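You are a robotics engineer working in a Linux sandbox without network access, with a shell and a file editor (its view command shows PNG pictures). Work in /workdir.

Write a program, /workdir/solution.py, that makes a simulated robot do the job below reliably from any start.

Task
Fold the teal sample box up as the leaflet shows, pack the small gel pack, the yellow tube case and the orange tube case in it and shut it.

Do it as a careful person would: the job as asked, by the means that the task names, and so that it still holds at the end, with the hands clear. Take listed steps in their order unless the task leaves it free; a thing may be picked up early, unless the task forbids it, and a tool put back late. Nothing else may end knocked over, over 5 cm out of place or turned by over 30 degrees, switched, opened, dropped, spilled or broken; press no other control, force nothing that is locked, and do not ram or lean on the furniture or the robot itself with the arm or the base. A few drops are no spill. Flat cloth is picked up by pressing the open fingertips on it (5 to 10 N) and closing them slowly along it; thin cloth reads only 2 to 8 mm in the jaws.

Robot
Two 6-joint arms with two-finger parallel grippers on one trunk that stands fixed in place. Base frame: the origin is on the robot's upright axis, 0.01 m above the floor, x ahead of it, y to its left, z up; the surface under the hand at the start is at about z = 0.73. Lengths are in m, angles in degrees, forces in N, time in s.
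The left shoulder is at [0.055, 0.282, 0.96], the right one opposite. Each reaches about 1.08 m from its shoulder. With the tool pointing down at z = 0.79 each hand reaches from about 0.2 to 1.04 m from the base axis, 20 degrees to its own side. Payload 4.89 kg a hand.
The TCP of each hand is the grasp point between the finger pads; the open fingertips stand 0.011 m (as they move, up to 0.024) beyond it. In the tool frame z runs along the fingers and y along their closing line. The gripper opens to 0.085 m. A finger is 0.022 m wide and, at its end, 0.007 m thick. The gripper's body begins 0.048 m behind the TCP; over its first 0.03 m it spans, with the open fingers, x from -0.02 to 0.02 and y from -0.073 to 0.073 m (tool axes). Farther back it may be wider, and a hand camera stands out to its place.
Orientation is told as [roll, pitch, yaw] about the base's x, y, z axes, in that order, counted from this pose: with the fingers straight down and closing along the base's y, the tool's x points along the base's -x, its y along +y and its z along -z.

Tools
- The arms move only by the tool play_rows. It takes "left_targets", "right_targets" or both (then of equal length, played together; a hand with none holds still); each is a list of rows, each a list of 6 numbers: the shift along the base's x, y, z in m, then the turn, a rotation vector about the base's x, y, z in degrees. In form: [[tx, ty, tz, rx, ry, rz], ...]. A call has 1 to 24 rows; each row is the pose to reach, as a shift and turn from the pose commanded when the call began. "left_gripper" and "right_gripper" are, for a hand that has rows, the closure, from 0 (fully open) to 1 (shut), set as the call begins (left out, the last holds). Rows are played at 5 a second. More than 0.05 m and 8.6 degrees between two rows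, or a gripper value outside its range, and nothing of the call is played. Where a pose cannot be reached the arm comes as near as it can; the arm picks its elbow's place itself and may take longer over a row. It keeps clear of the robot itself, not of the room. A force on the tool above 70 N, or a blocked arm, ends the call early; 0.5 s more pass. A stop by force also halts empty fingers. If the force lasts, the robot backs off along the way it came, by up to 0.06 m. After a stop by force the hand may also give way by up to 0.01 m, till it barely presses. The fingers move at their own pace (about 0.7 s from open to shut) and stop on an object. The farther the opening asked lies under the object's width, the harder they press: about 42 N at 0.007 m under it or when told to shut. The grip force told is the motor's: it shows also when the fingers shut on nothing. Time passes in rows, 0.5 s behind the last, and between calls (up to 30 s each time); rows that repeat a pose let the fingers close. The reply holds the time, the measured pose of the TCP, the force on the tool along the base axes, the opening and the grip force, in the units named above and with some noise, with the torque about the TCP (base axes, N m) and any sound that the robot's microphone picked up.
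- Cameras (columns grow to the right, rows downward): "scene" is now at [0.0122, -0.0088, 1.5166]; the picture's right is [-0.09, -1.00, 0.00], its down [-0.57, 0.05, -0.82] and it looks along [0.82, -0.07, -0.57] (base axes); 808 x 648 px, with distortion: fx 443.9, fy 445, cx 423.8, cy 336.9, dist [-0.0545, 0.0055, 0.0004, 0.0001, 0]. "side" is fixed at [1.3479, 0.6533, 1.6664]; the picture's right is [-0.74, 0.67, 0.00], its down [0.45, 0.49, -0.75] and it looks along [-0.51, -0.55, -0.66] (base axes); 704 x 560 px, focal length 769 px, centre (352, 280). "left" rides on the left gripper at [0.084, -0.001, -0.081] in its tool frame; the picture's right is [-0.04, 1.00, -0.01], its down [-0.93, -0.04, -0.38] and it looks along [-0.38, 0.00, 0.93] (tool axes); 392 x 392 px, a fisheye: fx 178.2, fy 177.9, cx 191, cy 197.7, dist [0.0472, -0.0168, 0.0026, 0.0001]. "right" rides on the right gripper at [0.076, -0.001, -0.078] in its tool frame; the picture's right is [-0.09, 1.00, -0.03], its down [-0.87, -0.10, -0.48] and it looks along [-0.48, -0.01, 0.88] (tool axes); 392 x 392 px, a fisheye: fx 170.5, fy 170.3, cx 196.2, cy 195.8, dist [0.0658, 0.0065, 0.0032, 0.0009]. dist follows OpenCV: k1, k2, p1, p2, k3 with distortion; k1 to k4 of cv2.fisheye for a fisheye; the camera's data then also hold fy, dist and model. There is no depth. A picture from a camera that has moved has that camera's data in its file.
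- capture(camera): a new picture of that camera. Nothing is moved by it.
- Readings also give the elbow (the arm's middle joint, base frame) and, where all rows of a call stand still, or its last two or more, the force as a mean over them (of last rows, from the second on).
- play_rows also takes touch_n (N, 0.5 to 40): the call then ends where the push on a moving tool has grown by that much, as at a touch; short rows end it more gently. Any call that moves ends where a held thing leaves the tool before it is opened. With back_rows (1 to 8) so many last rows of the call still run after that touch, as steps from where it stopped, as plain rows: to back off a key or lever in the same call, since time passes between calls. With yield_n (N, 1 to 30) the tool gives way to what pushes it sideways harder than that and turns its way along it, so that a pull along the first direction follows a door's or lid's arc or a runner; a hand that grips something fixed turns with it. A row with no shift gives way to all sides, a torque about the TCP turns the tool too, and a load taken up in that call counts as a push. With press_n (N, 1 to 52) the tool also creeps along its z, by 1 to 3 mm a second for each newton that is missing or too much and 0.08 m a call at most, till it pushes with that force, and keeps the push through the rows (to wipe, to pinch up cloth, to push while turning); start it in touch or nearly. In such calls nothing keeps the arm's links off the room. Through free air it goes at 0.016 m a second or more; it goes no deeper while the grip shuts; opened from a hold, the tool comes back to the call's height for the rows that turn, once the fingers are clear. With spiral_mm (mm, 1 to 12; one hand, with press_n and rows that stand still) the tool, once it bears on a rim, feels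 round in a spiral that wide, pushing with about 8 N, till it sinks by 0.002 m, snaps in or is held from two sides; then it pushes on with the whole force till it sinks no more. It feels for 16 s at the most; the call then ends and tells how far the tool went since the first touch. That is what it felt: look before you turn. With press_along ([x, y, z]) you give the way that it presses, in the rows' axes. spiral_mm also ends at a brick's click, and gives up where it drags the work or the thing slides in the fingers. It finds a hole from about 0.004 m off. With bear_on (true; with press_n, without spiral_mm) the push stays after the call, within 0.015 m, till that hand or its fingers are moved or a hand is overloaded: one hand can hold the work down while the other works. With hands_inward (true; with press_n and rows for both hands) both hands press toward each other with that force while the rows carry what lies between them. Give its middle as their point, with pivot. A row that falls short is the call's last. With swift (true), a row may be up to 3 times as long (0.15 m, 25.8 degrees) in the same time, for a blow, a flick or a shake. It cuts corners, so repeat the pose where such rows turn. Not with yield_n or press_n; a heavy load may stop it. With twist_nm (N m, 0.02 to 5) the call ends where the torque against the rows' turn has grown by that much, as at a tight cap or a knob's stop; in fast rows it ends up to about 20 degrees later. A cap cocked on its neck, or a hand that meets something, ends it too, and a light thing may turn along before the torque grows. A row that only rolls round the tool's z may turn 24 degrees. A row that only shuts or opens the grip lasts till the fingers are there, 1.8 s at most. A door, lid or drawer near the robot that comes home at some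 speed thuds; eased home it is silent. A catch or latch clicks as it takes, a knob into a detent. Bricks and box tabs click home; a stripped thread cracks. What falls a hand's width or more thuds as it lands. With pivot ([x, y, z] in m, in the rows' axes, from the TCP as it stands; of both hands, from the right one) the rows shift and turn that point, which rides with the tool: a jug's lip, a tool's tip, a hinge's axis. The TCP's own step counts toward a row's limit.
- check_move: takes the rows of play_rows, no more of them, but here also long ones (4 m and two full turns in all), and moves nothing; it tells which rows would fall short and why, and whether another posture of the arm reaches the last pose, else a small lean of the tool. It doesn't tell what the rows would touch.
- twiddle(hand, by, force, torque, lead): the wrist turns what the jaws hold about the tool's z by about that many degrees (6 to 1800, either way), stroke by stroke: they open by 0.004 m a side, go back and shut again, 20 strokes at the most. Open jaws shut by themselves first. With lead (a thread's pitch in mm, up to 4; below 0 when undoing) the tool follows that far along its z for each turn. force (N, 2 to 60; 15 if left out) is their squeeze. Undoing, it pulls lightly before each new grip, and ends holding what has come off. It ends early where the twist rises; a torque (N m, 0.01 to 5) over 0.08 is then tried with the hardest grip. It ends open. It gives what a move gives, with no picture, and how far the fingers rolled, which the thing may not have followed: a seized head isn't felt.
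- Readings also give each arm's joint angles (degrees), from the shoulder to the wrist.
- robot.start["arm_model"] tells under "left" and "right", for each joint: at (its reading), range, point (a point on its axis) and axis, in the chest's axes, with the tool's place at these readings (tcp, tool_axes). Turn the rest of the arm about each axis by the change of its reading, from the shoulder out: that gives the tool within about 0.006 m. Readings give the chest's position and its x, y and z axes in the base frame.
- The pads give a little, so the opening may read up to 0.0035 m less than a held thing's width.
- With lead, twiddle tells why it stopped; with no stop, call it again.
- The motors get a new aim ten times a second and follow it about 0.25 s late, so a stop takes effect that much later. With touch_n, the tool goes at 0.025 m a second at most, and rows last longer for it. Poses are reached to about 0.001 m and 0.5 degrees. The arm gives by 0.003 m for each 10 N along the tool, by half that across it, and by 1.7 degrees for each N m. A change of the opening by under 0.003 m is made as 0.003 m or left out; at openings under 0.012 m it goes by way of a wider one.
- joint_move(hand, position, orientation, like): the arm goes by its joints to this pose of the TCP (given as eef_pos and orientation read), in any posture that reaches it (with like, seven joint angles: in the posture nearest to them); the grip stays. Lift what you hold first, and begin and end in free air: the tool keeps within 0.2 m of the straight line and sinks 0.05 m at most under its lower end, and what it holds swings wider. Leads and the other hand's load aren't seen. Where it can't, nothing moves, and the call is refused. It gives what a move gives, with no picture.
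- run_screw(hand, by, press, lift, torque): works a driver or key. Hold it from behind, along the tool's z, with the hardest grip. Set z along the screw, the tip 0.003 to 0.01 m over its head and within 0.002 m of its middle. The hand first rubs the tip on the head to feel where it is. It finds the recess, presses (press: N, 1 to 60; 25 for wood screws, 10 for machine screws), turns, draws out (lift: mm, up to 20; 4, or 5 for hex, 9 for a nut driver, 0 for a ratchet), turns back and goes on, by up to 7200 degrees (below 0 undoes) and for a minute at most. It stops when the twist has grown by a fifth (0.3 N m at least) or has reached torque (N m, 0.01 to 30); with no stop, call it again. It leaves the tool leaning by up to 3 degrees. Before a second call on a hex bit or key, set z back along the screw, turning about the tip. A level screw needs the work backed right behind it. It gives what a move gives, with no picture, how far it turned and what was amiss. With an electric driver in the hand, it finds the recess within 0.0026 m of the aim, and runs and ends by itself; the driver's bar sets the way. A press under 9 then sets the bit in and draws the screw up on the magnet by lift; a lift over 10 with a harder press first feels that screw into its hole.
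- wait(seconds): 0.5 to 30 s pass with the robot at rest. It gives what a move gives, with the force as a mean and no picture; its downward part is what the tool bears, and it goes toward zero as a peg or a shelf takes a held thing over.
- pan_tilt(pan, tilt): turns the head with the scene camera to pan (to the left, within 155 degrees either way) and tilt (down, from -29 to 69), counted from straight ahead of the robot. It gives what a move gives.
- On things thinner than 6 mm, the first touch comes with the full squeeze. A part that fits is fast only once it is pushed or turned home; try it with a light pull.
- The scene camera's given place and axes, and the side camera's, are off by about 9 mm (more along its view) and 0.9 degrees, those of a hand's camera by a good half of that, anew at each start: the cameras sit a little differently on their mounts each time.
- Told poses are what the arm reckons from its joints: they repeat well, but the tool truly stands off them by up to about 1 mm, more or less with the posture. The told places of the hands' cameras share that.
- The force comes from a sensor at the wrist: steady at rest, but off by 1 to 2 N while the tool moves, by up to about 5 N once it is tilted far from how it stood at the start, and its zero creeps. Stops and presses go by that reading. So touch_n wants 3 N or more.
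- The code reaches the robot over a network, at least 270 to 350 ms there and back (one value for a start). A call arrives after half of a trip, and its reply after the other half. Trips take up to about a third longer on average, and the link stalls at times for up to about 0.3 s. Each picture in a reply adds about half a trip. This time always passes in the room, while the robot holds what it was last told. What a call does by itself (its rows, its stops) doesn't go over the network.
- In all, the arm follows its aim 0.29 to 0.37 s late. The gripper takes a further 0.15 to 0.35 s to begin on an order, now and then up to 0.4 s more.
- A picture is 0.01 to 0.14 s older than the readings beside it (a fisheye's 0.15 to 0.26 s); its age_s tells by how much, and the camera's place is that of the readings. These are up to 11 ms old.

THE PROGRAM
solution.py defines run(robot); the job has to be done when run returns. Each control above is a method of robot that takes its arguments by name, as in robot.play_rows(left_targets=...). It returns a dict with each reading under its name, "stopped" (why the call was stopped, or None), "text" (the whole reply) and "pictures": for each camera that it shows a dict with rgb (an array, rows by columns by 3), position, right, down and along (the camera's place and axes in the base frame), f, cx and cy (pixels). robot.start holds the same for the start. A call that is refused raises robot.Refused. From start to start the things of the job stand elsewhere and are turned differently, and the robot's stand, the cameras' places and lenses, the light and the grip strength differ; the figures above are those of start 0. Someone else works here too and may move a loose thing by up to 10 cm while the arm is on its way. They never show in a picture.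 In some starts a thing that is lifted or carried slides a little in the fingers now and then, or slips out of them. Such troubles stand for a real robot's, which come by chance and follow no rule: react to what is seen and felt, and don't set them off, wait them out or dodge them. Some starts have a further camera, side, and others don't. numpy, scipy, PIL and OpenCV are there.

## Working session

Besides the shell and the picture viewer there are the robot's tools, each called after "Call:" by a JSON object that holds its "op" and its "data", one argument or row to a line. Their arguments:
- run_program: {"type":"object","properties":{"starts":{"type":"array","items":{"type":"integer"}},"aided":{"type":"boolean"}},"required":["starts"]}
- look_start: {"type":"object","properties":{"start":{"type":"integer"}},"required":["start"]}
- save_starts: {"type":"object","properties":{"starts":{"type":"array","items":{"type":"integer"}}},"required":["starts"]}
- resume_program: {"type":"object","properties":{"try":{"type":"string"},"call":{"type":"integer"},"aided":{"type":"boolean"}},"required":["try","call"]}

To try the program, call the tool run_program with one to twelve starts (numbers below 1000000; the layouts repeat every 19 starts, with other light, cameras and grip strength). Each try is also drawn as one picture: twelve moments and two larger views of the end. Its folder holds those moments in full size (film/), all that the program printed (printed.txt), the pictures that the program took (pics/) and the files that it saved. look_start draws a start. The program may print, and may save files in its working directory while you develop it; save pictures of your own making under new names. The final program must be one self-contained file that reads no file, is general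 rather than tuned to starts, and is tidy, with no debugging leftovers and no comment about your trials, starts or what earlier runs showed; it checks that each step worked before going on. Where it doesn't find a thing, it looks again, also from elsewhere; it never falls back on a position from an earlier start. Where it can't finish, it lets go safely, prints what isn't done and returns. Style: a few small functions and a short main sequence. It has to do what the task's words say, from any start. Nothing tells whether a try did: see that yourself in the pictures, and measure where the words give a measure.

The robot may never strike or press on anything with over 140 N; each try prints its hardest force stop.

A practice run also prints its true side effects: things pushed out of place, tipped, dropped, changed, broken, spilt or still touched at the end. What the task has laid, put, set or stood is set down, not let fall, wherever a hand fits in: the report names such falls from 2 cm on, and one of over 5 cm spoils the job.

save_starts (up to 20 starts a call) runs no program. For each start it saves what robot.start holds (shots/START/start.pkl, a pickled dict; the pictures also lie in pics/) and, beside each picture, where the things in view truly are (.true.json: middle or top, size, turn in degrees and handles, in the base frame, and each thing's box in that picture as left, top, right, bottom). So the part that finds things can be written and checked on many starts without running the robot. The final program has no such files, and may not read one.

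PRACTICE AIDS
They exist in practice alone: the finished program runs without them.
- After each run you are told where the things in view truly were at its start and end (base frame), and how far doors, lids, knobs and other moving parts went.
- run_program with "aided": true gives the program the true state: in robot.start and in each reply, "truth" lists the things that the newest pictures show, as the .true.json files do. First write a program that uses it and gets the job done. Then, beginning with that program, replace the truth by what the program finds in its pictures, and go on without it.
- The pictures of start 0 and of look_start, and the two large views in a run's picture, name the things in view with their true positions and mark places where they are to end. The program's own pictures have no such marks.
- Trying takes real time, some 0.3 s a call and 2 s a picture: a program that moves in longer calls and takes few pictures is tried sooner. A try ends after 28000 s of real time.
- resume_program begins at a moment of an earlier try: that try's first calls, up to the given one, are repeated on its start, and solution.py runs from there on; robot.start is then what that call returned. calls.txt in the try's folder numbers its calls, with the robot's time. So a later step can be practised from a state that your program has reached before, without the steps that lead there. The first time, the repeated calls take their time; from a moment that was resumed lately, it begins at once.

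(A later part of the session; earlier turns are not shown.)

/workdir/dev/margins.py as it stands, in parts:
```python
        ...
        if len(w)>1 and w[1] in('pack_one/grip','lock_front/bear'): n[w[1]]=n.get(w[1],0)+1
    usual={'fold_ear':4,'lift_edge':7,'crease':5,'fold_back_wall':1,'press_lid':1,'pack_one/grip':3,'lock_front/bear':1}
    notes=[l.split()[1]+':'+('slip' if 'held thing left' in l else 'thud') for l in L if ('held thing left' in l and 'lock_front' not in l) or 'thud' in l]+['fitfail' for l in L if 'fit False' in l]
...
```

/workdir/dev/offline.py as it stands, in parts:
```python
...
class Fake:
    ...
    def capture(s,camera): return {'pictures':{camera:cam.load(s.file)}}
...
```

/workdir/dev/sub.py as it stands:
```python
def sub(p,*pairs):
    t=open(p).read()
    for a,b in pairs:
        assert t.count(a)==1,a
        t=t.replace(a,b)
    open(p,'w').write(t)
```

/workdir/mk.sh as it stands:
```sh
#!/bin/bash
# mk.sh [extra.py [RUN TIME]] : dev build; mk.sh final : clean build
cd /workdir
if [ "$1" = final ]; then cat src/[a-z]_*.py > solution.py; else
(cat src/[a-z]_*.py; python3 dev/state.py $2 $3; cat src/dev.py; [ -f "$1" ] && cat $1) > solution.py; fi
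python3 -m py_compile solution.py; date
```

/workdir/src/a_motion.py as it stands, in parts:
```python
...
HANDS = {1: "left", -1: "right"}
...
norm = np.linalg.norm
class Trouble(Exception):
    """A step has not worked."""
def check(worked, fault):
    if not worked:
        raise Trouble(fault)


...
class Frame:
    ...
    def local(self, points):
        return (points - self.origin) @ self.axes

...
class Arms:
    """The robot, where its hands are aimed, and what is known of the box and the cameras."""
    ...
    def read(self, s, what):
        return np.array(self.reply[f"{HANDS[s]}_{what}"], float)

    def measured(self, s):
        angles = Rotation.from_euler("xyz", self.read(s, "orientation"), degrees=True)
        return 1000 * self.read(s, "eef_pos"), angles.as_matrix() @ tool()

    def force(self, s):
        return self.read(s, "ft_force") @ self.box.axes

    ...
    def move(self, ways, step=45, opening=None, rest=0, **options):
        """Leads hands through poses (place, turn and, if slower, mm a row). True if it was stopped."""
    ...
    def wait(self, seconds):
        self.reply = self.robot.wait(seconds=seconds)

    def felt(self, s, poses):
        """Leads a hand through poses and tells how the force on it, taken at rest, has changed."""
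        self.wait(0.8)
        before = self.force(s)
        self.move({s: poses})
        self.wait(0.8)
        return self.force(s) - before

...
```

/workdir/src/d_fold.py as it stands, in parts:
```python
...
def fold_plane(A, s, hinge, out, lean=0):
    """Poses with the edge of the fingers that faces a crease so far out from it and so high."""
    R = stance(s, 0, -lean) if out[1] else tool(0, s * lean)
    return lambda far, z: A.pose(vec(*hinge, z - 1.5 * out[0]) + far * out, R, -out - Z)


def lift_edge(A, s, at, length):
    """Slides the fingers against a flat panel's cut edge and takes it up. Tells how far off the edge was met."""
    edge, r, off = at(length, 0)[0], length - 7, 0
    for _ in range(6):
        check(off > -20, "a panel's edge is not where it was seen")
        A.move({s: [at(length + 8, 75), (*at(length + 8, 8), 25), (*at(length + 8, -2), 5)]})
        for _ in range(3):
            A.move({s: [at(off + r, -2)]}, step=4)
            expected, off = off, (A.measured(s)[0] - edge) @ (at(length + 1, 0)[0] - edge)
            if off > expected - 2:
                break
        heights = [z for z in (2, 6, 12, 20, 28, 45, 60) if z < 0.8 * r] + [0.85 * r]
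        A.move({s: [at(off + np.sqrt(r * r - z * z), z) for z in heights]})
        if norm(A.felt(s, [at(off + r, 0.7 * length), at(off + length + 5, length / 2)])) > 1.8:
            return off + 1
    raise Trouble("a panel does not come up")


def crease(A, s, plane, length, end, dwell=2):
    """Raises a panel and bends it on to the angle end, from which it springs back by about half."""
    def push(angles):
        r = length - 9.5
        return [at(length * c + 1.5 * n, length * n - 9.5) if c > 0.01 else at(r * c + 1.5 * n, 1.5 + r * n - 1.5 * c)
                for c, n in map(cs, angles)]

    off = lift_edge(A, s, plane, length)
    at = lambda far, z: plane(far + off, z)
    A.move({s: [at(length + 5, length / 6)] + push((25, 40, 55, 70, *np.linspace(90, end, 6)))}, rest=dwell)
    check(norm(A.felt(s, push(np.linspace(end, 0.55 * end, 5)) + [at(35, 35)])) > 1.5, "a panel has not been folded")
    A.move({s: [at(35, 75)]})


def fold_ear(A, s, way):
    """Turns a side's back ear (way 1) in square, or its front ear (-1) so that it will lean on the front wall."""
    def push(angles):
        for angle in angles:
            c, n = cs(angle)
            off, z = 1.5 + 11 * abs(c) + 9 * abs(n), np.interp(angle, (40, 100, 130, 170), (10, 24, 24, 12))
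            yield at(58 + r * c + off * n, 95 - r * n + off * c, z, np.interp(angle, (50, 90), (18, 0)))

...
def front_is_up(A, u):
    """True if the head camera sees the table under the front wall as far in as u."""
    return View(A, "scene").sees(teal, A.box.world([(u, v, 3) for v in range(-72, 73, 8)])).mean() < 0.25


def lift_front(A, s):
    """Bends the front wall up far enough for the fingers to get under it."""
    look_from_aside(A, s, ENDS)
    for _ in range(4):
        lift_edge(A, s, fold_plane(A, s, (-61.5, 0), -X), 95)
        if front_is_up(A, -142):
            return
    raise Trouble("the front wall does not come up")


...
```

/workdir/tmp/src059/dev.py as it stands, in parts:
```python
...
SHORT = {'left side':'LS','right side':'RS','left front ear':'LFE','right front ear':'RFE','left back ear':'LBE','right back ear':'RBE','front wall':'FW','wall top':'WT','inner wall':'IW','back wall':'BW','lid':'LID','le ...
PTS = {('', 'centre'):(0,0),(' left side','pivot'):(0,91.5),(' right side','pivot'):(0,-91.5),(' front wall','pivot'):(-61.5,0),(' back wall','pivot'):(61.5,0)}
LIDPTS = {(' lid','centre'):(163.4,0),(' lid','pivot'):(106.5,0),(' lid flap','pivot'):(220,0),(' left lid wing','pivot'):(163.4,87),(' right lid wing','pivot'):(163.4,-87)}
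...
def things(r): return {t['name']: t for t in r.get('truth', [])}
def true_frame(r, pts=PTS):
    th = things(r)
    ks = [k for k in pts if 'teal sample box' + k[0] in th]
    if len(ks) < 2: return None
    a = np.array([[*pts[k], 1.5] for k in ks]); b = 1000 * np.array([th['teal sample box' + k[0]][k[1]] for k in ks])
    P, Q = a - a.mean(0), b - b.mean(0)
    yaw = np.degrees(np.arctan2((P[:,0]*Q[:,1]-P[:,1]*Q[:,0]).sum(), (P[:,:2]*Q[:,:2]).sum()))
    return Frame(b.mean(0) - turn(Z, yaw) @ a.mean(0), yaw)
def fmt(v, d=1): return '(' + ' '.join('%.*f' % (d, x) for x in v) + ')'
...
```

```bash
cd /workdir && ls runs/060_start103 runs/060_start103/* | head -60; sed -n 1,60p runs/060_start103/calls.txt | cut -c1-260; grep -n "fold_sides\|lift_edge\|crease\|felt\|hold" runs/061_start103/log.txt | head -50
```

```text
runs/060_start103/calls.txt
runs/060_start103/film.png
runs/060_start103/printed.txt
runs/060_start103/solution.py

runs/060_start103:
calls.txt
film
film.png
pics
printed.txt
solution.py

runs/060_start103/film:
00_0s.png
01_14s.png
02_19s.png
03_29s.png
04_36s.png
05_37s.png
06_43s.png
07_48s.png
08_54s.png
09_67s.png
10_72s.png
11_83s.png

runs/060_start103/pics:
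000_left.json
000_left.png
000_right.json
000_right.png
000_scene.json
000_scene.png
000_side.json
000_side.png
003_scene.json
003_scene.png
010_scene.json
010_scene.png
012_left.json
012_left.png
013_right.json
013_right.png
016_left.json
016_left.png
017_right.json
017_right.png
020_scene.json
020_scene.png
021_scene.json
021_scene.png
022_scene.json
022_scene.png
028_scene.json
028_scene.png
029_left.json
029_left.png
030_right.json
030_right.png
1 1.2 s pan_tilt
2 4.8 s play_rows
3 5.2 s capture
4 10.1 s play_rows
5 13.8 s play_rows
6 15.7 s play_rows
7 19.0 s play_rows
8 19.4 s capture
9 23.1 s play_rows
10 23.5 s capture
11 24.0 s capture
12 29.1 s play_rows
13 29.4 s capture
14 29.9 s capture
15 35.8 s play_rows
16 36.3 s capture
17 36.9 s capture
18 37.5 s capture
19 42.7 s play_rows
20 45.0 s play_rows
21 48.0 s play_rows
22 48.3 s capture
23 48.9 s capture
24 49.4 s capture
25 52.0 s play_rows
26 53.9 s play_rows
27 56.1 s play_rows
28 57.7 s wait
29 59.2 s play_rows
30 60.8 s wait
31 66.6 s play_rows
32 70.6 s play_rows
33 72.3 s wait
34 74.5 s play_rows
35 76.2 s wait
36 78.8 s play_rows
37 83.2 s play_rows
13: 42.5 hold/bear L(-0 4 7) F(0.6 -7.0 42.3) box(-1 0 1) y0 t0 
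14: 44.0 fold_sides/rise R(-250 -354 214) F(-0.0 -0.1 0.5)  
17: 51.9 lift_edge R(1 -156 -0) F(-2.0 1.0 5.2) box(0 0 1) y0 t0 
18: 53.8 lift_edge R(1 -147 -0) F(-0.9 -15.4 5.8)  
19: 56.1 lift_edge R(1 -127 37) F(-3.3 -13.4 12.4) box(0 1 1) y0 t0 RS56
20: 59.1 lift_edge/felt R(0 -152 22) F(0.1 1.0 0.4)  RS27
21:      felt (2.47 13.96 -12.20)
22: 70.6 crease R(1 -72 21) F(-2.7 -5.0 9.6) box(0 2 1) y0 t0 RS148 RFE-32 RBE-32
23: 74.5 crease/felt R(0 -138 35) F(0.7 1.0 -0.1)  RS87 RFE-15 RBE-15
24:      felt (2.68 5.68 -9.10)
25: 77.4 crease R(0 -138 74) F(0.3 -0.2 0.7)  
26: 80.9 hold/bear R(0 -32 6) F(0.3 8.6 45.6)  
27: 84.0 fold_sides/rise L(-1 6 77) F(0.3 -0.1 0.1)  
30: 90.2 lift_edge L(0 155 -0) F(-1.6 0.5 7.2) box(0 -1 1) y0 t0 
31: 92.0 lift_edge L(1 146 0) F(-0.7 18.4 9.5)  
32: 94.2 lift_edge L(1 125 38) F(-1.6 15.1 15.6) box(0 -3 1) y0 t0 LS56
33: 97.3 lift_edge/felt L(0 151 22) F(-0.3 -0.7 0.1)  LS27
34:      felt (0.54 -15.17 -14.90)
35:108.8 crease L(1 70 20) F(-0.3 5.0 8.5) box(0 -4 1) y0 t0 LS149 LFE-37 LBE-37
36:112.7 crease/felt L(0 136 35) F(-0.1 -0.2 0.0)  LS88 LFE-18 LBE-18
37:      felt (0.32 -4.58 -8.80)
38:115.6 crease L(0 137 75) F(-0.0 -0.1 0.0)  
```

```bash
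cd /workdir && cat > tmp/x2.py <<'EOF'

def run(robot):
    A = Arms(robot)
    r = robot.capture(camera="scene")
    T = true_frame(r, {**PTS, **LIDPTS})
    A.box = T
    for k in range(3):
        for s in HANDS:
            p, R = A.measured(s)
            print(s, fmt(T.local(p + 24 * R[:, 2])), fmt(A.force(s)), A.read(s, 'width'), A.read(s, 'orientation'))
        print({v: round(things(A.reply)['teal sample box ' + k]['now'], 1) for k, v in SHORT.items() if 'teal sample box ' + k in things(A.reply) and v in ('LS', 'RS')})
        A.wait(0.8)
    print(T.origin, T.yaw)
EOF
./mk.sh tmp/x2.py
```

```text
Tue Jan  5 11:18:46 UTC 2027
```

Call:
{"op": "resume_program", "data": {
  "try": "060_start103",
  "call": 26,
  "aided": true
}}

```text
start 103: the program ran to its end; ended at 59 s after 4 calls; force stops 0; side effects: sb box is still touched; sb box right side is still touched; picture: runs/062_start103/film.png
truly, at the start (base frame, m): teal sample box middle [0.621, 0.009, 0.747], turned -74.0 degrees; small gel pack middle [0.606, 0.213, 0.756]; teal sample box inside top [0.623, 0.01, 0.749], turned -74.0 degrees; yellow tube case middle [0.596, -0.227, 0.757], turned 145.0 degrees; orange tube case middle [0.748, -0.214, 0.757], turned -24.0 degrees; teal sample box left side middle [0.589, 0.119, 0.747], turned to 0.0 degrees (shut 90.0, open 0.0); teal sample box left front ear middle [0.506, 0.095, 0.747], turned to -0.0 degrees (shut 90.0, open 0.0); teal sample box left back ear middle [0.67, 0.142, 0.747], turned to 0.0 degrees (shut 90.0, open 0.0); teal sample box right side middle [0.653, -0.1, 0.747], turned to 0.0 degrees (shut 90.0, open 0.0); teal sample box right front ear middle [0.569, -0.124, 0.747], turned to -0.0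 degrees (shut 90.0, open 0.0); teal sample box front wall middle [0.54, -0.014, 0.747], turned to -0.0 degrees (shut 90.0, open 0.0); teal sample box wall top middle [0.515, -0.021, 0.747], turned to -0.0 degrees (shut 90.0, open 0.0); teal sample box right back ear middle [0.733, -0.077, 0.747], turned to 0.0 degrees (shut 90.0, open 0.0); teal sample box inner wall middle [0.491, -0.028, 0.747], turned to 0.0 degrees (shut 90.0, open 0.0); teal sample box back wall middle [0.702, 0.033, 0.747], turned to -0.0 degrees (shut 90.0, open 0.0); teal sample box left lid wing middle [0.752, 0.155, 0.747], turned to 0.0 degrees (shut 90.0, open 0.0)
truly, at the end (base frame, m): teal sample box middle [0.621, 0.011, 0.747], turned -74.0 degrees; small gel pack middle [0.606, 0.213, 0.756]; teal sample box inside top [0.622, 0.011, 0.749], turned -74.0 degrees; yellow tube case middle [0.596, -0.227, 0.757], turned 145.0 degrees; orange tube case middle [0.748, -0.214, 0.757], turned -24.0 degrees; teal sample box right side middle [0.653, -0.099, 0.747], turned to -0.0 degrees (shut 90.0, open 0.0); teal sample box back wall middle [0.702, 0.035, 0.747], turned to 0.0 degrees (shut 90.0, open 0.0); teal sample box front wall middle [0.54, -0.013, 0.748], turned to 0.0 degrees (shut 90.0, open 0.0); teal sample box right back ear middle [0.733, -0.075, 0.748], turned to 0.0 degrees (shut 90.0, open 0.0); teal sample box right front ear middle [0.569, -0.123, 0.748], turned to 0.0 degrees (shut 90.0, open 0.0); teal sample box left side middle [0.589, 0.12, 0.747], turned to 0.0 degrees (shut 90.0, open 0.0); teal sample box wall top middle [0.515, -0.02, 0.748], turned to -0.0 degrees (shut 90.0, open 0.0); teal sample box left back ear middle [0.669, 0.144, 0.747], turned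 to 0.0 degrees (shut 90.0, open 0.0); teal sample box left front ear middle [0.505, 0.096, 0.748], turned to -0.0 degrees (shut 90.0, open 0.0); teal sample box inner wall middle [0.491, -0.027, 0.748], turned to -0.0 degrees (shut 90.0, open 0.0); teal sample box lid middle [0.777, 0.057, 0.748], turned to -0.0 degrees (shut 90.0, open 0.0)
truly, parts that move: teal sample box left side turns from 90 (shut) to 0 (open) degrees: 0 at the start, 0 to 0 on the way, 0 at the end; teal sample box left front ear turns from 90 (shut) to 0 (open) degrees: -0 at the start, -0 to -0 on the way, -0 at the end; teal sample box left back ear turns from 90 (shut) to 0 (open) degrees: 0 at the start, 0 to 0 on the way, 0 at the end; teal sample box right side turns from 90 (shut) to 0 (open) degrees: 0 at the start, 0 to 0 on the way, -0 at the end; teal sample box right front ear turns from 90 (shut) to 0 (open) degrees: -0 at the start, -0 to -0 on the way, 0 at the end; teal sample box front wall turns from 90 (shut) to 0 (open) degrees: -0 at the start, -0 to -0 on the way, 0 at the end; teal sample box wall top turns from 90 (shut) to 0 (open) degrees: -0 at the start, -0 to -0 on the way, -0 at the end; teal sample box right back ear turns from 90 (shut) to 0 (open) degrees: 0 at the start, 0 to 0 on the way, 0 at the end
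1 (0.6 5.1 7.2) (0.4 -4.4 42.8) 0.0 [  1.2 -25.3 -74.6]
-1 (0.8 -147.3 0.1) (-0.4 -15.7 4.0) 0.0 [1.000e-01 7.000e-01 1.064e+02]
{'LS': 0.0, 'RS': -0.0}
1 (0.7 5.5 7.1) (0.3 -3.6 42.8) 0.0 [  1.2 -25.2 -74.5]
-1 (0.8 -146.9 -0.0) (-0.2 -15.3 3.8) 0.0 [1.000e-01 6.000e-01 1.064e+02]
{'LS': 0.0, 'RS': -0.0}
1 (0.5 5.6 7.1) (0.6 -3.1 42.8) 0.0 [  1.2 -25.2 -74.5]
-1 (0.8 -146.7 -0.0) (-0.0 -14.4 3.9) 0.0 [1.000e-01 6.000e-01 1.064e+02]
{'LS': 0.0, 'RS': -0.0}
[620.83743137  10.07780028 745.64285714] 16.234422160185076
```

Call:
{"op": "resume_program", "data": {
  "try": "060_start103",
  "call": 28,
  "aided": true
}}

```text
start 103: the program ran to its end; ended at 63 s after 4 calls; force stops 0; side effects: sb box is still touched; picture: runs/063_start103/film.png
truly, at the start (base frame, m): teal sample box middle [0.621, 0.009, 0.747], turned -74.0 degrees; small gel pack middle [0.606, 0.213, 0.756]; teal sample box inside top [0.623, 0.01, 0.749], turned -74.0 degrees; yellow tube case middle [0.596, -0.227, 0.757], turned 145.0 degrees; orange tube case middle [0.748, -0.214, 0.757], turned -24.0 degrees; teal sample box left side middle [0.589, 0.119, 0.747], turned to 0.0 degrees (shut 90.0, open 0.0); teal sample box left front ear middle [0.506, 0.095, 0.747], turned to -0.0 degrees (shut 90.0, open 0.0); teal sample box left back ear middle [0.67, 0.142, 0.747], turned to 0.0 degrees (shut 90.0, open 0.0); teal sample box right side middle [0.653, -0.1, 0.747], turned to 0.0 degrees (shut 90.0, open 0.0); teal sample box right front ear middle [0.569, -0.124, 0.747], turned to -0.0 degrees (shut 90.0, open 0.0); teal sample box front wall middle [0.54, -0.014, 0.747], turned to -0.0 degrees (shut 90.0, open 0.0); teal sample box wall top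 middle [0.515, -0.021, 0.747], turned to -0.0 degrees (shut 90.0, open 0.0); teal sample box right back ear middle [0.733, -0.077, 0.747], turned to 0.0 degrees (shut 90.0, open 0.0); teal sample box inner wall middle [0.491, -0.028, 0.747], turned to 0.0 degrees (shut 90.0, open 0.0); teal sample box back wall middle [0.702, 0.033, 0.747], turned to -0.0 degrees (shut 90.0, open 0.0); teal sample box left lid wing middle [0.752, 0.155, 0.747], turned to 0.0 degrees (shut 90.0, open 0.0)
truly, at the end (base frame, m): teal sample box middle [0.62, 0.013, 0.747], turned -74.0 degrees; small gel pack middle [0.606, 0.213, 0.756]; teal sample box inside top [0.621, 0.013, 0.749], turned -74.0 degrees; yellow tube case middle [0.596, -0.227, 0.757], turned 145.0 degrees; orange tube case middle [0.748, -0.214, 0.757], turned -24.0 degrees; teal sample box right side middle [0.652, -0.097, 0.748], turned to 0.1 degrees (shut 90.0, open 0.0); teal sample box back wall middle [0.701, 0.036, 0.747], turned to 0.0 degrees (shut 90.0, open 0.0); teal sample box front wall middle [0.539, -0.011, 0.748], turned to 0.1 degrees (shut 90.0, open 0.0); teal sample box right back ear middle [0.732, -0.073, 0.748], turned to 0.0 degrees (shut 90.0, open 0.0); teal sample box left side middle [0.588, 0.122, 0.748], turned to 0.0 degrees (shut 90.0, open 0.0); teal sample box right front ear middle [0.568, -0.121, 0.748], turned to -0.0 degrees (shut 90.0, open 0.0); teal sample box wall top middle [0.514, -0.018, 0.748], turned to -0.0 degrees (shut 90.0, open 0.0); teal sample box left back ear middle [0.668, 0.145, 0.748], turned to 0.0 degrees (shut 90.0, open 0.0); teal sample box left front ear middle [0.505, 0.098, 0.748], turned to 0.0 degrees (shut 90.0, open 0.0); teal sample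 box inner wall middle [0.49, -0.025, 0.748], turned to -0.0 degrees (shut 90.0, open 0.0); teal sample box lid middle [0.777, 0.058, 0.748], turned to -0.0 degrees (shut 90.0, open 0.0)
truly, parts that move: teal sample box left side turns from 90 (shut) to 0 (open) degrees: 0 at the start, 0 to 0 on the way, 0 at the end; teal sample box left front ear turns from 90 (shut) to 0 (open) degrees: -0 at the start, -0 to -0 on the way, 0 at the end; teal sample box left back ear turns from 90 (shut) to 0 (open) degrees: 0 at the start, 0 to 0 on the way, 0 at the end; teal sample box right side turns from 90 (shut) to 0 (open) degrees: 0 at the start, 0 to 0.1 on the way, 0.1 at the end; teal sample box right front ear turns from 90 (shut) to 0 (open) degrees: -0 at the start, -0 to -0 on the way, -0 at the end; teal sample box front wall turns from 90 (shut) to 0 (open) degrees: -0 at the start, -0 to 0.1 on the way, 0.1 at the end; teal sample box wall top turns from 90 (shut) to 0 (open) degrees: -0 at the start, -0 to -0 on the way, -0 at the end; teal sample box right back ear turns from 90 (shut) to 0 (open) degrees: 0 at the start, 0 to 0 on the way, 0 at the end
1 (0.5 5.0 6.9) (-1.5 2.1 43.2) 0.0 [  1.  -24.9 -74.4]
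-1 (0.6 -125.4 32.8) (0.3 -0.3 0.4) 0.0 [ 1.000e-01 -1.000e-01  1.065e+02]
{'LS': 0.0, 'RS': 0.1}
1 (0.5 5.0 6.9) (-1.4 2.2 43.0) 0.0 [  1.  -24.9 -74.4]
-1 (0.6 -125.4 32.7) (0.4 -0.4 0.2) 0.0 [ 1.000e-01 -1.000e-01  1.065e+02]
{'LS': 0.0, 'RS': 0.1}
1 (0.6 5.0 6.9) (-1.1 2.4 43.0) 0.0 [  1.  -24.9 -74.4]
-1 (0.6 -125.4 32.7) (0.2 -0.4 0.2) 0.0 [ 1.000e-01 -1.000e-01  1.065e+02]
{'LS': 0.0, 'RS': 0.1}
[619.81902209  12.71265453 745.78571429] 16.13628202881526
```

```bash
cd /workdir && python3 dev/margins.py '057_*' '058_*' '059_*'; for f in runs/059_start7[5-9]/log.txt; do echo $f; grep -B9 -m1 "up -142" $f | cut -c1-150; done
```

```text
057_start57 {}
057_start58 {}
057_start59 {}
057_start60 {}
057_start61 {}
057_start62 {}
057_start63 {}
057_start64 {'lift_edge': 10}
057_start65 {}
057_start66 {}
057_start67 {'lift_edge': 8}
057_start68 {'fold_ear': 6}
058_start68 {'lift_edge': 8}
058_start69 {}
058_start70 {'pack_one/grip': 4}
058_start71 {}
058_start72 {}
058_start73 {'pack_one/grip': 4}
058_start74 {}
058_start75 {'crease': 1}
059_start75 {}
059_start76 {'lift_edge': 8}
059_start77 {}
059_start78 {'lift_edge': 9}
059_start79 {}
059_start80 {}
059_start81 {}
059_start82 {}
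059_start83 {}
059_start84 {}
059_start85 {}
059_start86 {'pack_one/grip': 4}
lift_edge [0.3 0.4 0.4 0.5 0.5 0.5] median 14.2 max 21.3
crease [3.6 3.7 3.8 3.9 3.9 3.9] median 7.7 max 12.5
fold_ear [0.3 0.4 3.  3.5 3.7 3.8] median 8.3 max 15.2
fold_back_wall [4.5 4.9 4.9 5.5 5.7 6.1] median 6.7 max 8.2
press_lid [-0.2 -0.2  0.   0.   0.1  0.1] median 0.4 max 1.2
up -142 max [0.03 0.26 0.33 0.25 0.44 0.68 0.8 ]
up -118 max [0.06 0.23 0.3  0.35 0.43 0.46 0.56]
runs/059_start75/log.txt
204.9 lift_edge L(-168 0 0) F(-17.3 0.7 6.1)  
207.5 lift_edge L(-119 1 76) F(-0.3 0.0 0.1) box(1 0 2) y-1 t0 LS86 RS87 WT4 IW-2
210.5 lift_edge/felt L(-173 1 49) F(-0.2 -0.1 0.5)  
      felt (0.42 0.15 0.30)
214.5 lift_edge L(-176 0 0) F(-0.1 0.6 2.5)  
216.2 lift_edge L(-167 1 0) F(-17.8 -0.0 6.1)  
218.8 lift_edge L(-119 0 76) F(-3.5 0.8 1.2) box(2 0 2) y-1 t0 LS76 RS78 LFE70 RFE72 FW40 WT25 IW13
221.8 lift_edge/felt L(-171 0 49) F(-0.2 0.5 0.6)  FW16 WT9 IW0
      felt (3.15 0.23 -0.50)
      up -142 (0.01 0.05 0.07 0.06 0.00 0.39 0.74)
runs/059_start76/log.txt
236.7 lift_edge/felt L(-170 -0 49) F(-0.2 0.7 -0.3)  FW19 WT9 IW1
      felt (1.49 -0.33 0.40)
240.9 lift_edge L(-176 0 0) F(-1.6 -0.3 2.1)  
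243.0 lift_edge L(-159 0 0) F(-0.6 0.2 1.4)  
244.5 lift_edge L(-155 1 2) F(-11.6 3.6 6.0)  FW10 WT22 IW10
245.8 lift_edge L(-152 0 1) F(-11.5 1.3 6.4)  FW4 WT30 IW15
248.5 lift_edge L(-104 -0 76) F(-2.4 -0.2 -0.3)  LFE76 RFE76 FW53 WT24 IW8
251.7 lift_edge/felt L(-157 -0 49) F(-0.2 0.2 -0.3)  LFE71 RFE71 FW26 WT13 IW2
      felt (2.13 0.60 -0.10)
      up -142 (0.00 0.00 0.00 0.00 0.00 0.00 0.00)
runs/059_start77/log.txt
214.9 lift_edge L(-166 -0 1) F(-18.1 0.6 6.7)  
217.6 lift_edge L(-117 -1 76) F(-0.1 0.4 -0.1) box(2 0 2) y0 t0 RS88 WT4 IW-2
220.9 lift_edge/felt L(-170 -0 50) F(-0.4 -0.6 0.3)  
      felt (-0.47 -1.56 0.70)
225.0 lift_edge L(-175 0 -0) F(0.6 -0.0 0.6)  
227.0 lift_edge L(-165 -0 0) F(-18.4 0.9 7.0)  
229.6 lift_edge L(-116 -0 77) F(-3.2 -0.1 0.8) box(3 -1 2) y0 t0 LS74 RS77 LFE69 RFE72 FW41 WT26 IW12
232.7 lift_edge/felt L(-169 -0 49) F(-0.7 -0.5 0.2)  FW17 WT10 IW0
      felt (3.07 -0.28 -0.30)
      up -142 (0.00 0.00 0.00 0.02 0.44 0.65 0.63)
runs/059_start78/log.txt
267.6 lift_edge R(-167 -0 0) F(-21.5 -1.7 6.7) box(1 0 2) y0 t0 
270.2 lift_edge R(-118 0 76) F(-0.4 0.3 0.0) box(1 1 2) y0 t0 LS88 WT4
273.1 lift_edge/felt R(-171 -0 49) F(-0.5 0.0 0.1)  
      felt (-0.84 -0.12 0.20)
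277.2 lift_edge R(-175 -0 -0) F(-0.4 0.1 1.2)  
279.2 lift_edge R(-166 0 -0) F(-21.4 -1.1 6.3)  
281.7 lift_edge R(-118 1 77) F(-3.4 0.3 1.1) box(2 0 2) y1 t0 LS78 RS74 LFE74 RFE71 FW43 WT22 IW12
284.7 lift_edge/felt R(-171 -0 49) F(-0.1 -0.3 -0.4)  LFE72 FW18 WT8 IW1
      felt (3.10 -0.71 -1.90)
      up -142 (0.00 0.01 0.03 0.04 0.13 0.66 0.65)
runs/059_start79/log.txt
246.4 lift_edge R(-167 1 0) F(-16.6 0.9 5.4)  
249.0 lift_edge R(-117 1 76) F(0.4 0.4 0.2) box(1 1 1) y0 t0 LS88 RS87 WT5 IW-2
252.1 lift_edge/felt R(-171 1 49) F(0.0 0.5 0.7)  
      felt (-0.61 -0.05 0.60)
256.2 lift_edge R(-176 0 0) F(-0.2 0.3 1.6)  
258.1 lift_edge R(-166 1 0) F(-17.4 -1.4 6.2)  
260.7 lift_edge R(-118 1 76) F(-3.0 1.9 1.2) box(2 0 1) y0 t0 LS76 RS76 LFE72 RFE72 FW42 WT24 IW12
263.8 lift_edge/felt R(-171 0 49) F(0.0 0.2 0.4) box(1 1 1) y0 t0 RFE70 FW18 WT8 IW0
      felt (2.76 -0.55 -0.40)
      up -142 (0.00 0.02 0.05 0.00 0.07 0.50 0.47)
```

```bash
cd /workdir && grep -H "up -142" runs/05[6-9]_*/log.txt | cut -c6-100; grep -B32 "up -142" runs/057_start64/log.txt | cut -c1-150 | tail -42
```

```text
056_start46/log.txt:      up -142 (0.02 0.01 0.01 0.02 0.01 0.31 0.49)
056_start49/log.txt:      up -142 (0.00 0.04 0.04 0.03 0.00 0.23 0.49)
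056_start50/log.txt:      up -142 (0.00 0.00 0.07 0.09 0.01 0.00 0.64)
056_start51/log.txt:      up -142 (0.00 0.00 0.03 0.03 0.19 0.48 0.68)
056_start52/log.txt:      up -142 (0.00 0.03 0.10 0.03 0.04 0.55 0.66)
056_start53/log.txt:      up -142 (0.00 0.01 0.03 0.01 0.06 0.59 0.46)
056_start54/log.txt:      up -142 (0.00 0.00 0.01 0.00 0.00 0.02 0.64)
056_start55/log.txt:      up -142 (0.00 0.02 0.05 0.03 0.01 0.06 0.61)
056_start56/log.txt:      up -142 (0.00 0.07 0.13 0.11 0.02 0.06 0.77)
057_start57/log.txt:      up -142 (0.00 0.07 0.09 0.11 0.03 0.25 0.65)
057_start58/log.txt:      up -142 (0.00 0.04 0.05 0.01 0.42 0.68 0.68)
057_start59/log.txt:      up -142 (0.00 0.00 0.00 0.00 0.00 0.39 0.64)
057_start60/log.txt:      up -142 (0.00 0.07 0.13 0.01 0.20 0.54 0.47)
057_start61/log.txt:      up -142 (0.00 0.00 0.00 0.00 0.00 0.00 0.77)
057_start62/log.txt:      up -142 (0.00 0.01 0.00 0.01 0.02 0.31 0.71)
057_start63/log.txt:      up -142 (0.00 0.01 0.02 0.02 0.02 0.31 0.56)
057_start64/log.txt:      up -142 (0.00 0.00 0.00 0.00 0.00 0.00 0.32)
057_start65/log.txt:      up -142 (0.00 0.06 0.08 0.05 0.01 0.35 0.53)
057_start66/log.txt:      up -142 (0.00 0.01 0.04 0.01 0.00 0.02 0.72)
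057_start67/log.txt:      up -142 (0.03 0.26 0.33 0.23 0.01 0.07 0.80)
057_start67/log.txt:      up -142 (0.00 0.08 0.18 0.25 0.31 0.35 0.35)
057_start68/log.txt:      up -142 (0.00 0.00 0.00 0.00 0.02 0.31 0.56)
058_start68/log.txt:      up -142 (0.00 0.00 0.00 0.00 0.03 0.25 0.57)
058_start69/log.txt:      up -142 (0.00 0.01 0.03 0.03 0.01 0.07 0.70)
058_start70/log.txt:      up -142 (0.00 0.00 0.00 0.00 0.00 0.00 0.54)
058_start71/log.txt:      up -142 (0.00 0.00 0.00 0.00 0.00 0.05 0.49)
058_start72/log.txt:      up -142 (0.00 0.00 0.00 0.00 0.00 0.30 0.47)
058_start73/log.txt:      up -142 (0.00 0.00 0.00 0.00 0.00 0.00 0.66)
058_start74/log.txt:      up -142 (0.01 0.10 0.20 0.16 0.05 0.15 0.61)
059_start75/log.txt:      up -142 (0.01 0.05 0.07 0.06 0.00 0.39 0.74)
059_start76/log.txt:      up -142 (0.00 0.00 0.00 0.00 0.00 0.00 0.00)
059_start77/log.txt:      up -142 (0.00 0.00 0.00 0.02 0.44 0.65 0.63)
059_start78/log.txt:      up -142 (0.00 0.01 0.03 0.04 0.13 0.66 0.65)
059_start79/log.txt:      up -142 (0.00 0.02 0.05 0.00 0.07 0.50 0.47)
059_start80/log.txt:      up -142 (0.00 0.01 0.02 0.04 0.06 0.02 0.71)
059_start81/log.txt:      up -142 (0.00 0.05 0.02 0.02 0.00 0.14 0.51)
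059_start82/log.txt:      up -142 (0.00 0.00 0.00 0.00 0.04 0.46 0.55)
059_start83/log.txt:      up -142 (0.00 0.03 0.05 0.08 0.06 0.01 0.80)
059_start84/log.txt:      up -142 (0.00 0.00 0.02 0.01 0.12 0.58 0.47)
059_start85/log.txt:      up -142 (0.00 0.00 0.00 0.00 0.00 0.00 0.68)
059_start86/log.txt:      up -142 (0.00 0.00 0.08 0.09 0.07 0.03 0.62)
      felt (0.55 2.08 6.00)
174.0 fold_ear/rise R(61 -65 74) F(1.7 -0.2 -0.4)  RS88 RBE86
177.5 hold/bear R(40 -5 5) F(-0.3 5.2 37.1)  
179.7 fold_sides/rise L(-1 36 78) F(-0.2 0.1 -0.3)  
181.8 look_from_aside L(-0 160 100) F(-0.6 -0.4 -0.2)  
      fit True 23+21/45 28+16/44 0+0/0 moved (0.2 0.1 0.2) ERR (-0.4 0.6 0.8 -0.5)
187.5 fold_ear L(-69 57 22) F(-1.5 0.4 -0.1) box(1 -1 1) y1 t0 LFE96
190.2 fold_ear L(-49 55 24) F(-1.2 0.2 0.3)  LFE128
192.2 fold_ear L(-64 66 66) F(-0.2 0.1 -0.1)  LS75 LFE72
196.2 fold_ear/felt L(-64 66 42) F(-1.0 -1.1 4.2)  LS80 LFE54
      felt (-0.80 -1.00 4.40)
199.5 fold_ear/rise L(-65 67 75) F(-0.2 0.2 -0.8)  
201.6 look_from_aside L(-1 160 100) F(-0.1 -0.5 -0.3)  
      fit True 23+17/42 28+17/45 0+0/0 moved (0.3 -0.5 -0.1) ERR (-0.4 0.6 0.8 -0.5)
207.3 fold_ear L(68 61 22) F(1.5 0.6 -0.2) box(0 -1 1) y1 t0 LS92 LBE113
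210.1 fold_ear L(29 73 15) F(0.2 -0.4 0.3)  LS82 LBE168
212.3 fold_ear L(59 67 66) F(-0.5 0.2 -0.5)  LS79 LBE90
216.3 fold_ear/felt L(60 65 45) F(0.5 -3.1 7.7)  LS89 LBE86
      felt (0.88 -2.98 8.20)
219.7 fold_ear/rise L(60 66 76) F(-0.0 0.2 -0.4)  LS87
221.8 look_from_aside L(-1 160 101) F(-0.3 0.1 -0.3)  
      fit True 22+16/39 27+17/44 0+0/0 moved (-0.6 -0.9 0.3) ERR (-0.5 0.2 0.8 -0.4)
228.2 lift_edge L(-176 0 -0) F(-0.1 0.3 0.3) box(1 -1 1) y0 t0 
230.1 lift_edge L(-166 0 0) F(-15.2 1.1 5.6)  
232.7 lift_edge L(-118 0 77) F(-0.7 0.4 -0.6) box(1 0 1) y0 t0 LS81 RS82 LFE56 RFE58 WT6
235.9 lift_edge/felt L(-171 0 50) F(-0.3 0.2 -0.1)  
      felt (0.39 0.09 0.50)
240.1 lift_edge L(-176 0 0) F(-0.1 0.1 0.2)  
242.2 lift_edge L(-165 0 0) F(-19.0 3.0 6.3)  
244.8 lift_edge L(-117 1 76) F(-2.3 0.2 -1.2)  LS74 RS73 LFE72 RFE71 FW45 WT21 IW9
248.0 lift_edge/felt L(-170 0 49) F(-0.1 0.4 0.0)  FW20 WT8 IW1
      felt (2.07 0.35 1.10)
      up -142 (0.00 0.00 0.00 0.00 0.00 0.00 0.32)
```

```bash
cd /workdir && cat dev/sub.py && python3 - <<'EOF'
import sys; sys.path.insert(0,'dev')
from sub import sub
sub('src/d_fold.py',
('''def lift_edge(A, s, at, length):
    """Slides the fingers against a flat panel's cut edge and takes it up. Tells how far off the edge was met."""
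''','''def edge_lifts(A, s, at, length):
    """Slides the fingers against a flat panel's cut edge and takes it up, as often as the caller asks.

    Each time it yields how far off the edge was met and how hard the panel bore on the raised fingers.
    """
'''),
('''        if norm(A.felt(s, [at(off + r, 0.7 * length), at(off + length + 5, length / 2)])) > 1.8:
            return off + 1
''','''        yield off + 1, norm(A.felt(s, [at(off + r, 0.7 * length), at(off + length + 5, length / 2)]))
'''),
('''    off = lift_edge(A, s, plane, length)
    at = lambda far, z: plane(far + off, z)
    A.move({s: [at(length + 5, length / 6)] + push((25, 40, 55, 70, *np.linspace(90, end, 6)))}, rest=dwell)
    check(norm(A.felt(s, push(np.linspace(end, 0.55 * end, 5)) + [at(35, 35)])) > 1.5, "a panel has not been folded")
    A.move({s: [at(35, 75)]})
''','''    at = lambda far, z: plane(far + off, z)
    for off, borne in edge_lifts(A, s, plane, length):
        if borne > 2.5:
            A.move({s: [at(length + 5, length / 6)] + push((25, 40, 55, 70, *np.linspace(90, end, 6)))}, rest=dwell)
            spring = norm(A.felt(s, push(np.linspace(end, 0.55 * end, 5)) + [at(35, 35)]))
            A.move({s: [at(35, 75)]})
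            if spring > 2.2:
                return
'''),
('''    for _ in range(4):
        lift_edge(A, s, fold_plane(A, s, (-61.5, 0), -X), 95)
        if front_is_up(A, -142):
            return
    raise Trouble("the front wall does not come up")
''','''    for _ in edge_lifts(A, s, fold_plane(A, s, (-61.5, 0), -X), 95):
        if front_is_up(A, -142):
            return
'''),
('''    for _ in range(6):
        check(off > -20''','''    for _ in range(8):
        check(off > -20'''))
sub('dev/margins.py',("'lift_edge':7","'edge_lifts':7"))
EOF
./mk.sh && LIMIT=15 ELBOW=15 timeout 500 python3 dev/dry.py 0 | tail -5
```

```text
def sub(p,*pairs):
    t=open(p).read()
    for a,b in pairs:
        t=t.replace(a,b)
    open(p,'w').write(t)
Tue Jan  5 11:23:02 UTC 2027
0 calls 154 time 380 | clear lock_front:511 12 (12, 4) | clear lock_front:512 2 (11, 3) | clear lock_front:513 7 (11, 3)
```

Call:
{"op": "run_program", "data": {
  "starts": [87,88,89,90,91,92,93,94,95,96,97,103],
  "aided": true
}}

```text
start 87: the program ran to its end; ended at 622 s after 306 calls; force stops 0; side effects: none; picture: runs/064_start87/film.png
truly, at the start (base frame, m): teal sample box middle [0.657, 0.036, 0.736], turned -111.0 degrees; small gel pack middle [0.616, 0.276, 0.744]; teal sample box inside top [0.659, 0.036, 0.737], turned -111.0 degrees; yellow tube case middle [0.667, -0.175, 0.744], turned -117.0 degrees; orange tube case middle [0.824, -0.179, 0.744], turned -91.0 degrees; teal sample box right back ear middle [0.696, -0.1, 0.736], turned to 0.0 degrees (shut 90.0, open 0.0); teal sample box left front ear middle [0.616, 0.174, 0.736], turned to -0.0 degrees (shut 90.0, open 0.0); teal sample box right lid wing middle [0.776, -0.119, 0.736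], turned to 0.0 degrees (shut 90.0, open 0.0); teal sample box right side middle [0.617, -0.071, 0.736], turned to 0.0 degrees (shut 90.0, open 0.0); teal lab t-shirt middle [0.814, 0.514, 0.78], its own corners (two of the hem, then the upper outer ends) [[0.844, 0.615, 0.736], [0.83, 0.583, 0.736], [0.763, 0.605, 0.765], [0.777, 0.606, 0.738]], the middle of its top edge [0.799, 0.453, 0.813], 12% lying open; teal sample box left side middle [0.698, 0.143, 0.736], turned to 0.0 degrees (shut 90.0, open 0.0); teal sample box right front ear middle [0.536, -0.04, 0.736], turned to -0.0 degrees (shut 90.0, open 0.0); teal sample box back wall middle [0.736, 0.007, 0.736], turned to -0.0 degrees (shut 90.0, open 0.0); teal sample box lid middle [0.81, -0.021, 0.736], turned to -0.0 degrees (shut 90.0, open 0.0); teal sample box left back ear middle [0.776, 0.113, 0.736], turned to 0.0 degrees (shut 90.0, open 0.0); teal sample box inner wall middle [0.531, 0.084, 0.736], turned to 0.0 degrees (shut 90.0, open 0.0)
truly, at the end (base frame, m): teal sample box middle [0.595, 0.064, 0.736], turned -111.0 degrees; small gel pack middle [0.619, 0.111, 0.747]; teal sample box inside top [0.596, 0.063, 0.737], turned -111.0 degrees; yellow tube case middle [0.578, 0.009, 0.747], turned -112.0 degrees; orange tube case middle [0.598, 0.059, 0.747], turned -112.0 degrees; teal sample box left front ear middle [0.563, 0.143, 0.758], turned to 89.6 degrees (shut 90.0, open 0.0); teal sample box left side middle [0.628, 0.149, 0.758], turned to 90.3 degrees (shut 90.0, open 0.0); teal sample box left lid wing middle [0.63, 0.141, 0.765], turned to 97.1 degrees (shut 90.0, open 0.0); teal sample box wall top middle [0.54, 0.085, 0.781], turned to 85.7 degrees (shut 90.0, open 0.0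); teal sample box front wall middle [0.537, 0.086, 0.758], turned to 89.4 degrees (shut 90.0, open 0.0); teal sample box lid flap middle [0.548, 0.082, 0.763], turned to 87.0 degrees (shut 90.0, open 0.0); teal sample box inner wall middle [0.544, 0.084, 0.759], turned to 93.4 degrees (shut 90.0, open 0.0); teal lab t-shirt middle [0.814, 0.514, 0.78], its own corners (two of the hem, then the upper outer ends) [[0.844, 0.615, 0.736], [0.83, 0.583, 0.736], [0.763, 0.605, 0.765], [0.777, 0.606, 0.738]], the middle of its top edge [0.799, 0.453, 0.813], 12% lying open; teal sample box lid middle [0.601, 0.061, 0.781], turned to 92.5 degrees (shut 90.0, open 0.0); teal sample box left back ear middle [0.673, 0.104, 0.758], turned to 89.4 degrees (shut 90.0, open 0.0); teal sample box right front ear middle [0.517, 0.026, 0.758], turned to 89.6 degrees (shut 90.0, open 0.0)
truly, parts that move: teal sample box right back ear turns from 90 (shut) to 0 (open) degrees: 0 at the start, -41.8 to 165.5 on the way, 89.4 at the end; teal sample box left front ear turns from 90 (shut) to 0 (open) degrees: -0 at the start, -33.9 to 127.6 on the way, 89.6 at the end; teal sample box right lid wing turns from 90 (shut) to 0 (open) degrees: 0 at the start, 0 to 172 on the way, 96.9 at the end; teal sample box right side turns from 90 (shut) to 0 (open) degrees: 0 at the start, 0 to 149.9 on the way, 90.1 at the end; teal sample box left side turns from 90 (shut) to 0 (open) degrees: 0 at the start, 0 to 148 on the way, 90.3 at the end; teal sample box right front ear turns from 90 (shut) to 0 (open) degrees: -0 at the start, -41.8 to 127.1 on the way, 89.6 at the end; teal sample box back wall turns from 90 (shut) to 0 (open) degrees: -0 at the start, -0.6 to 90.6 on the way, 87.2 at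 the end; teal sample box lid turns from 90 (shut) to 0 (open) degrees: -0 at the start, -0.4 to 92.5 on the way, 92.5 at the end

start 88: the program ran to its end; ended at 662 s after 338 calls; force stops 0; side effects: none; picture: runs/064_start88/film.png
truly, at the start (base frame, m): teal sample box middle [0.749, 0.023, 0.744], turned -99.0 degrees; small gel pack middle [0.726, 0.217, 0.752]; teal sample box inside top [0.751, 0.022, 0.745], turned -99.0 degrees; yellow tube case middle [0.674, -0.226, 0.752], turned -22.0 degrees; orange tube case middle [0.757, -0.266, 0.752], turned -101.0 degrees; teal sample box left front ear middle [0.68, 0.148, 0.744], turned to -0.0 degrees (shut 90.0, open 0.0); teal sample box left side middle [0.766, 0.136, 0.744], turned to 0.0 degrees (shut 90.0, open 0.0); teal sample box inner wall middle [0.615, 0.043, 0.744], turned to 0.0 degrees (shut 90.0, open 0.0); teal sample box wall top middle [0.64, 0.039, 0.744], turned to -0.0 degrees (shut 90.0, open 0.0); teal sample box front wall middle [0.666, 0.035, 0.744], turned to -0.0 degrees (shut 90.0, open 0.0); teal sample box right front ear middle [0.647, -0.077, 0.744], turned to -0.0 degrees (shut 90.0, open 0.0); teal sample box right side middle [0.732, -0.09, 0.744], turned to 0.0 degrees (shut 90.0, open 0.0); teal sample box left back ear middle [0.849, 0.123, 0.744], turned to 0.0 degrees (shut 90.0, open 0.0); teal sample box right back ear middle [0.815, -0.102, 0.744], turned to 0.0 degrees (shut 90.0, open 0.0); teal sample box back wall middle [0.833, 0.01, 0.744], turned to -0.0 degrees (shut 90.0, open 0.0)
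truly, at the end (base frame, m): teal sample box middle [0.683, 0.035, 0.744], turned -100.0 degrees; small gel pack middle [0.698, 0.088, 0.755]; teal sample box inside top [0.685, 0.035, 0.745], turned -100.0 degrees; yellow tube case middle [0.68, -0.022, 0.755], turned -100.0 degrees; orange tube case middle [0.687, 0.032, 0.755], turned -99.0 degrees; teal sample box left front ear middle [0.636, 0.107, 0.766], turned to 89.6 degrees (shut 90.0, open 0.0); teal sample box left side middle [0.698, 0.125, 0.767], turned to 90.2 degrees (shut 90.0, open 0.0); teal sample box left lid wing middle [0.702, 0.118, 0.773], turned to 96.7 degrees (shut 90.0, open 0.0); teal sample box wall top middle [0.626, 0.045, 0.789], turned to 81.8 degrees (shut 90.0, open 0.0); teal sample box front wall middle [0.622, 0.045, 0.767], turned to 89.4 degrees (shut 90.0, open 0.0); teal sample box inner wall middle [0.629, 0.044, 0.768], turned to 97.2 degrees (shut 90.0, open 0.0); teal sample box lid flap middle [0.634, 0.043, 0.771], turned to 87.0 degrees (shut 90.0, open 0.0); teal sample box right side middle [0.668, -0.055, 0.767], turned to 89.7 degrees (shut 90.0, open 0.0)
truly, parts that move: teal sample box left front ear turns from 90 (shut) to 0 (open) degrees: -0 at the start, -28.4 to 126.6 on the way, 89.6 at the end; teal sample box left side turns from 90 (shut) to 0 (open) degrees: 0 at the start, 0 to 146.8 on the way, 90.2 at the end; teal sample box inner wall turns from 90 (shut) to 0 (open) degrees: 0 at the start, -1.5 to 108.9 on the way, 97.2 at the end; teal sample box wall top turns from 90 (shut) to 0 (open) degrees: -0 at the start, -0 to 98.5 on the way, 81.8 at the end; teal sample box front wall turns from 90 (shut) to 0 (open) degrees: -0 at the start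, -0 to 90.6 on the way, 89.4 at the end; teal sample box right front ear turns from 90 (shut) to 0 (open) degrees: -0 at the start, -38.3 to 127.2 on the way, 89.6 at the end; teal sample box right side turns from 90 (shut) to 0 (open) degrees: 0 at the start, 0 to 149 on the way, 89.7 at the end; teal sample box left back ear turns from 90 (shut) to 0 (open) degrees: 0 at the start, -28.4 to 167 on the way, 89.4 at the end

start 89: the program ran to its end; ended at 590 s after 309 calls; force stops 0; side effects: none; picture: runs/064_start89/film.png
truly, at the start (base frame, m): teal sample box middle [0.706, 0.144, 0.75], turned -99.0 degrees; small gel pack middle [0.651, 0.366, 0.758]; teal sample box inside top [0.708, 0.144, 0.752], turned -99.0 degrees; yellow tube case middle [0.685, -0.101, 0.759], turned 80.0 degrees; orange tube case middle [0.773, -0.074, 0.759], turned -140.0 degrees; teal sample box left front ear middle [0.637, 0.27, 0.75], turned to -0.0 degrees (shut 90.0, open 0.0); teal sample box right side middle [0.689, 0.031, 0.75], turned to 0.0 degrees (shut 90.0, open 0.0); teal sample box right front ear middle [0.604, 0.044, 0.75], turned to -0.0 degrees (shut 90.0, open 0.0); teal sample box right back ear middle [0.772, 0.019, 0.75], turned to 0.0 degrees (shut 90.0, open 0.0); teal sample box left side middle [0.723, 0.257, 0.75], turned to 0.0 degrees (shut 90.0, open 0.0); teal sample box inner wall middle [0.572, 0.164, 0.75], turned to 0.0 degrees (shut 90.0, open 0.0); teal sample box wall top middle [0.597, 0.161, 0.75], turned to -0.0 degrees (shut 90.0, open 0.0); teal sample box front wall middle [0.623, 0.157, 0.75], turned to -0.0 degrees (shut 90.0, open 0.0); teal sample box right lid wing middle [0.855, 0.017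, 0.75], turned to 0.0 degrees (shut 90.0, open 0.0); teal sample box left back ear middle [0.806, 0.245, 0.75], turned to 0.0 degrees (shut 90.0, open 0.0); teal sample box back wall middle [0.79, 0.132, 0.75], turned to -0.0 degrees (shut 90.0, open 0.0)
truly, at the end (base frame, m): teal sample box middle [0.645, 0.152, 0.75], turned -98.0 degrees; small gel pack middle [0.659, 0.204, 0.761]; teal sample box inside top [0.646, 0.152, 0.752], turned -98.0 degrees; yellow tube case middle [0.685, -0.101, 0.759], turned 80.0 degrees; orange tube case middle [0.773, -0.074, 0.759], turned -140.0 degrees; teal sample box left front ear middle [0.596, 0.223, 0.772], turned to 89.6 degrees (shut 90.0, open 0.0); teal sample box left side middle [0.658, 0.242, 0.773], turned to 90.6 degrees (shut 90.0, open 0.0); teal sample box wall top middle [0.587, 0.161, 0.795], turned to 86.5 degrees (shut 90.0, open 0.0); teal sample box front wall middle [0.583, 0.161, 0.773], turned to 89.4 degrees (shut 90.0, open 0.0); teal sample box inner wall middle [0.591, 0.16, 0.773], turned to 92.6 degrees (shut 90.0, open 0.0); teal sample box left back ear middle [0.713, 0.209, 0.772], turned to 87.2 degrees (shut 90.0, open 0.0); teal sample box right front ear middle [0.578, 0.098, 0.773], turned to 89.6 degrees (shut 90.0, open 0.0); teal sample box left lid wing middle [0.794, 0.216, 0.823], turned to 97.3 degrees (shut 90.0, open 0.0); teal sample box back wall middle [0.724, 0.141, 0.763], turned to 34.6 degrees (shut 90.0, open 0.0); teal sample box right side middle [0.631, 0.062, 0.773], turned to 89.9 degrees (shut 90.0, open 0.0); teal sample box right back ear middle [0.694, 0.078, 0.773], turned to 86.3 degrees (shut 90.0, open 0.0)
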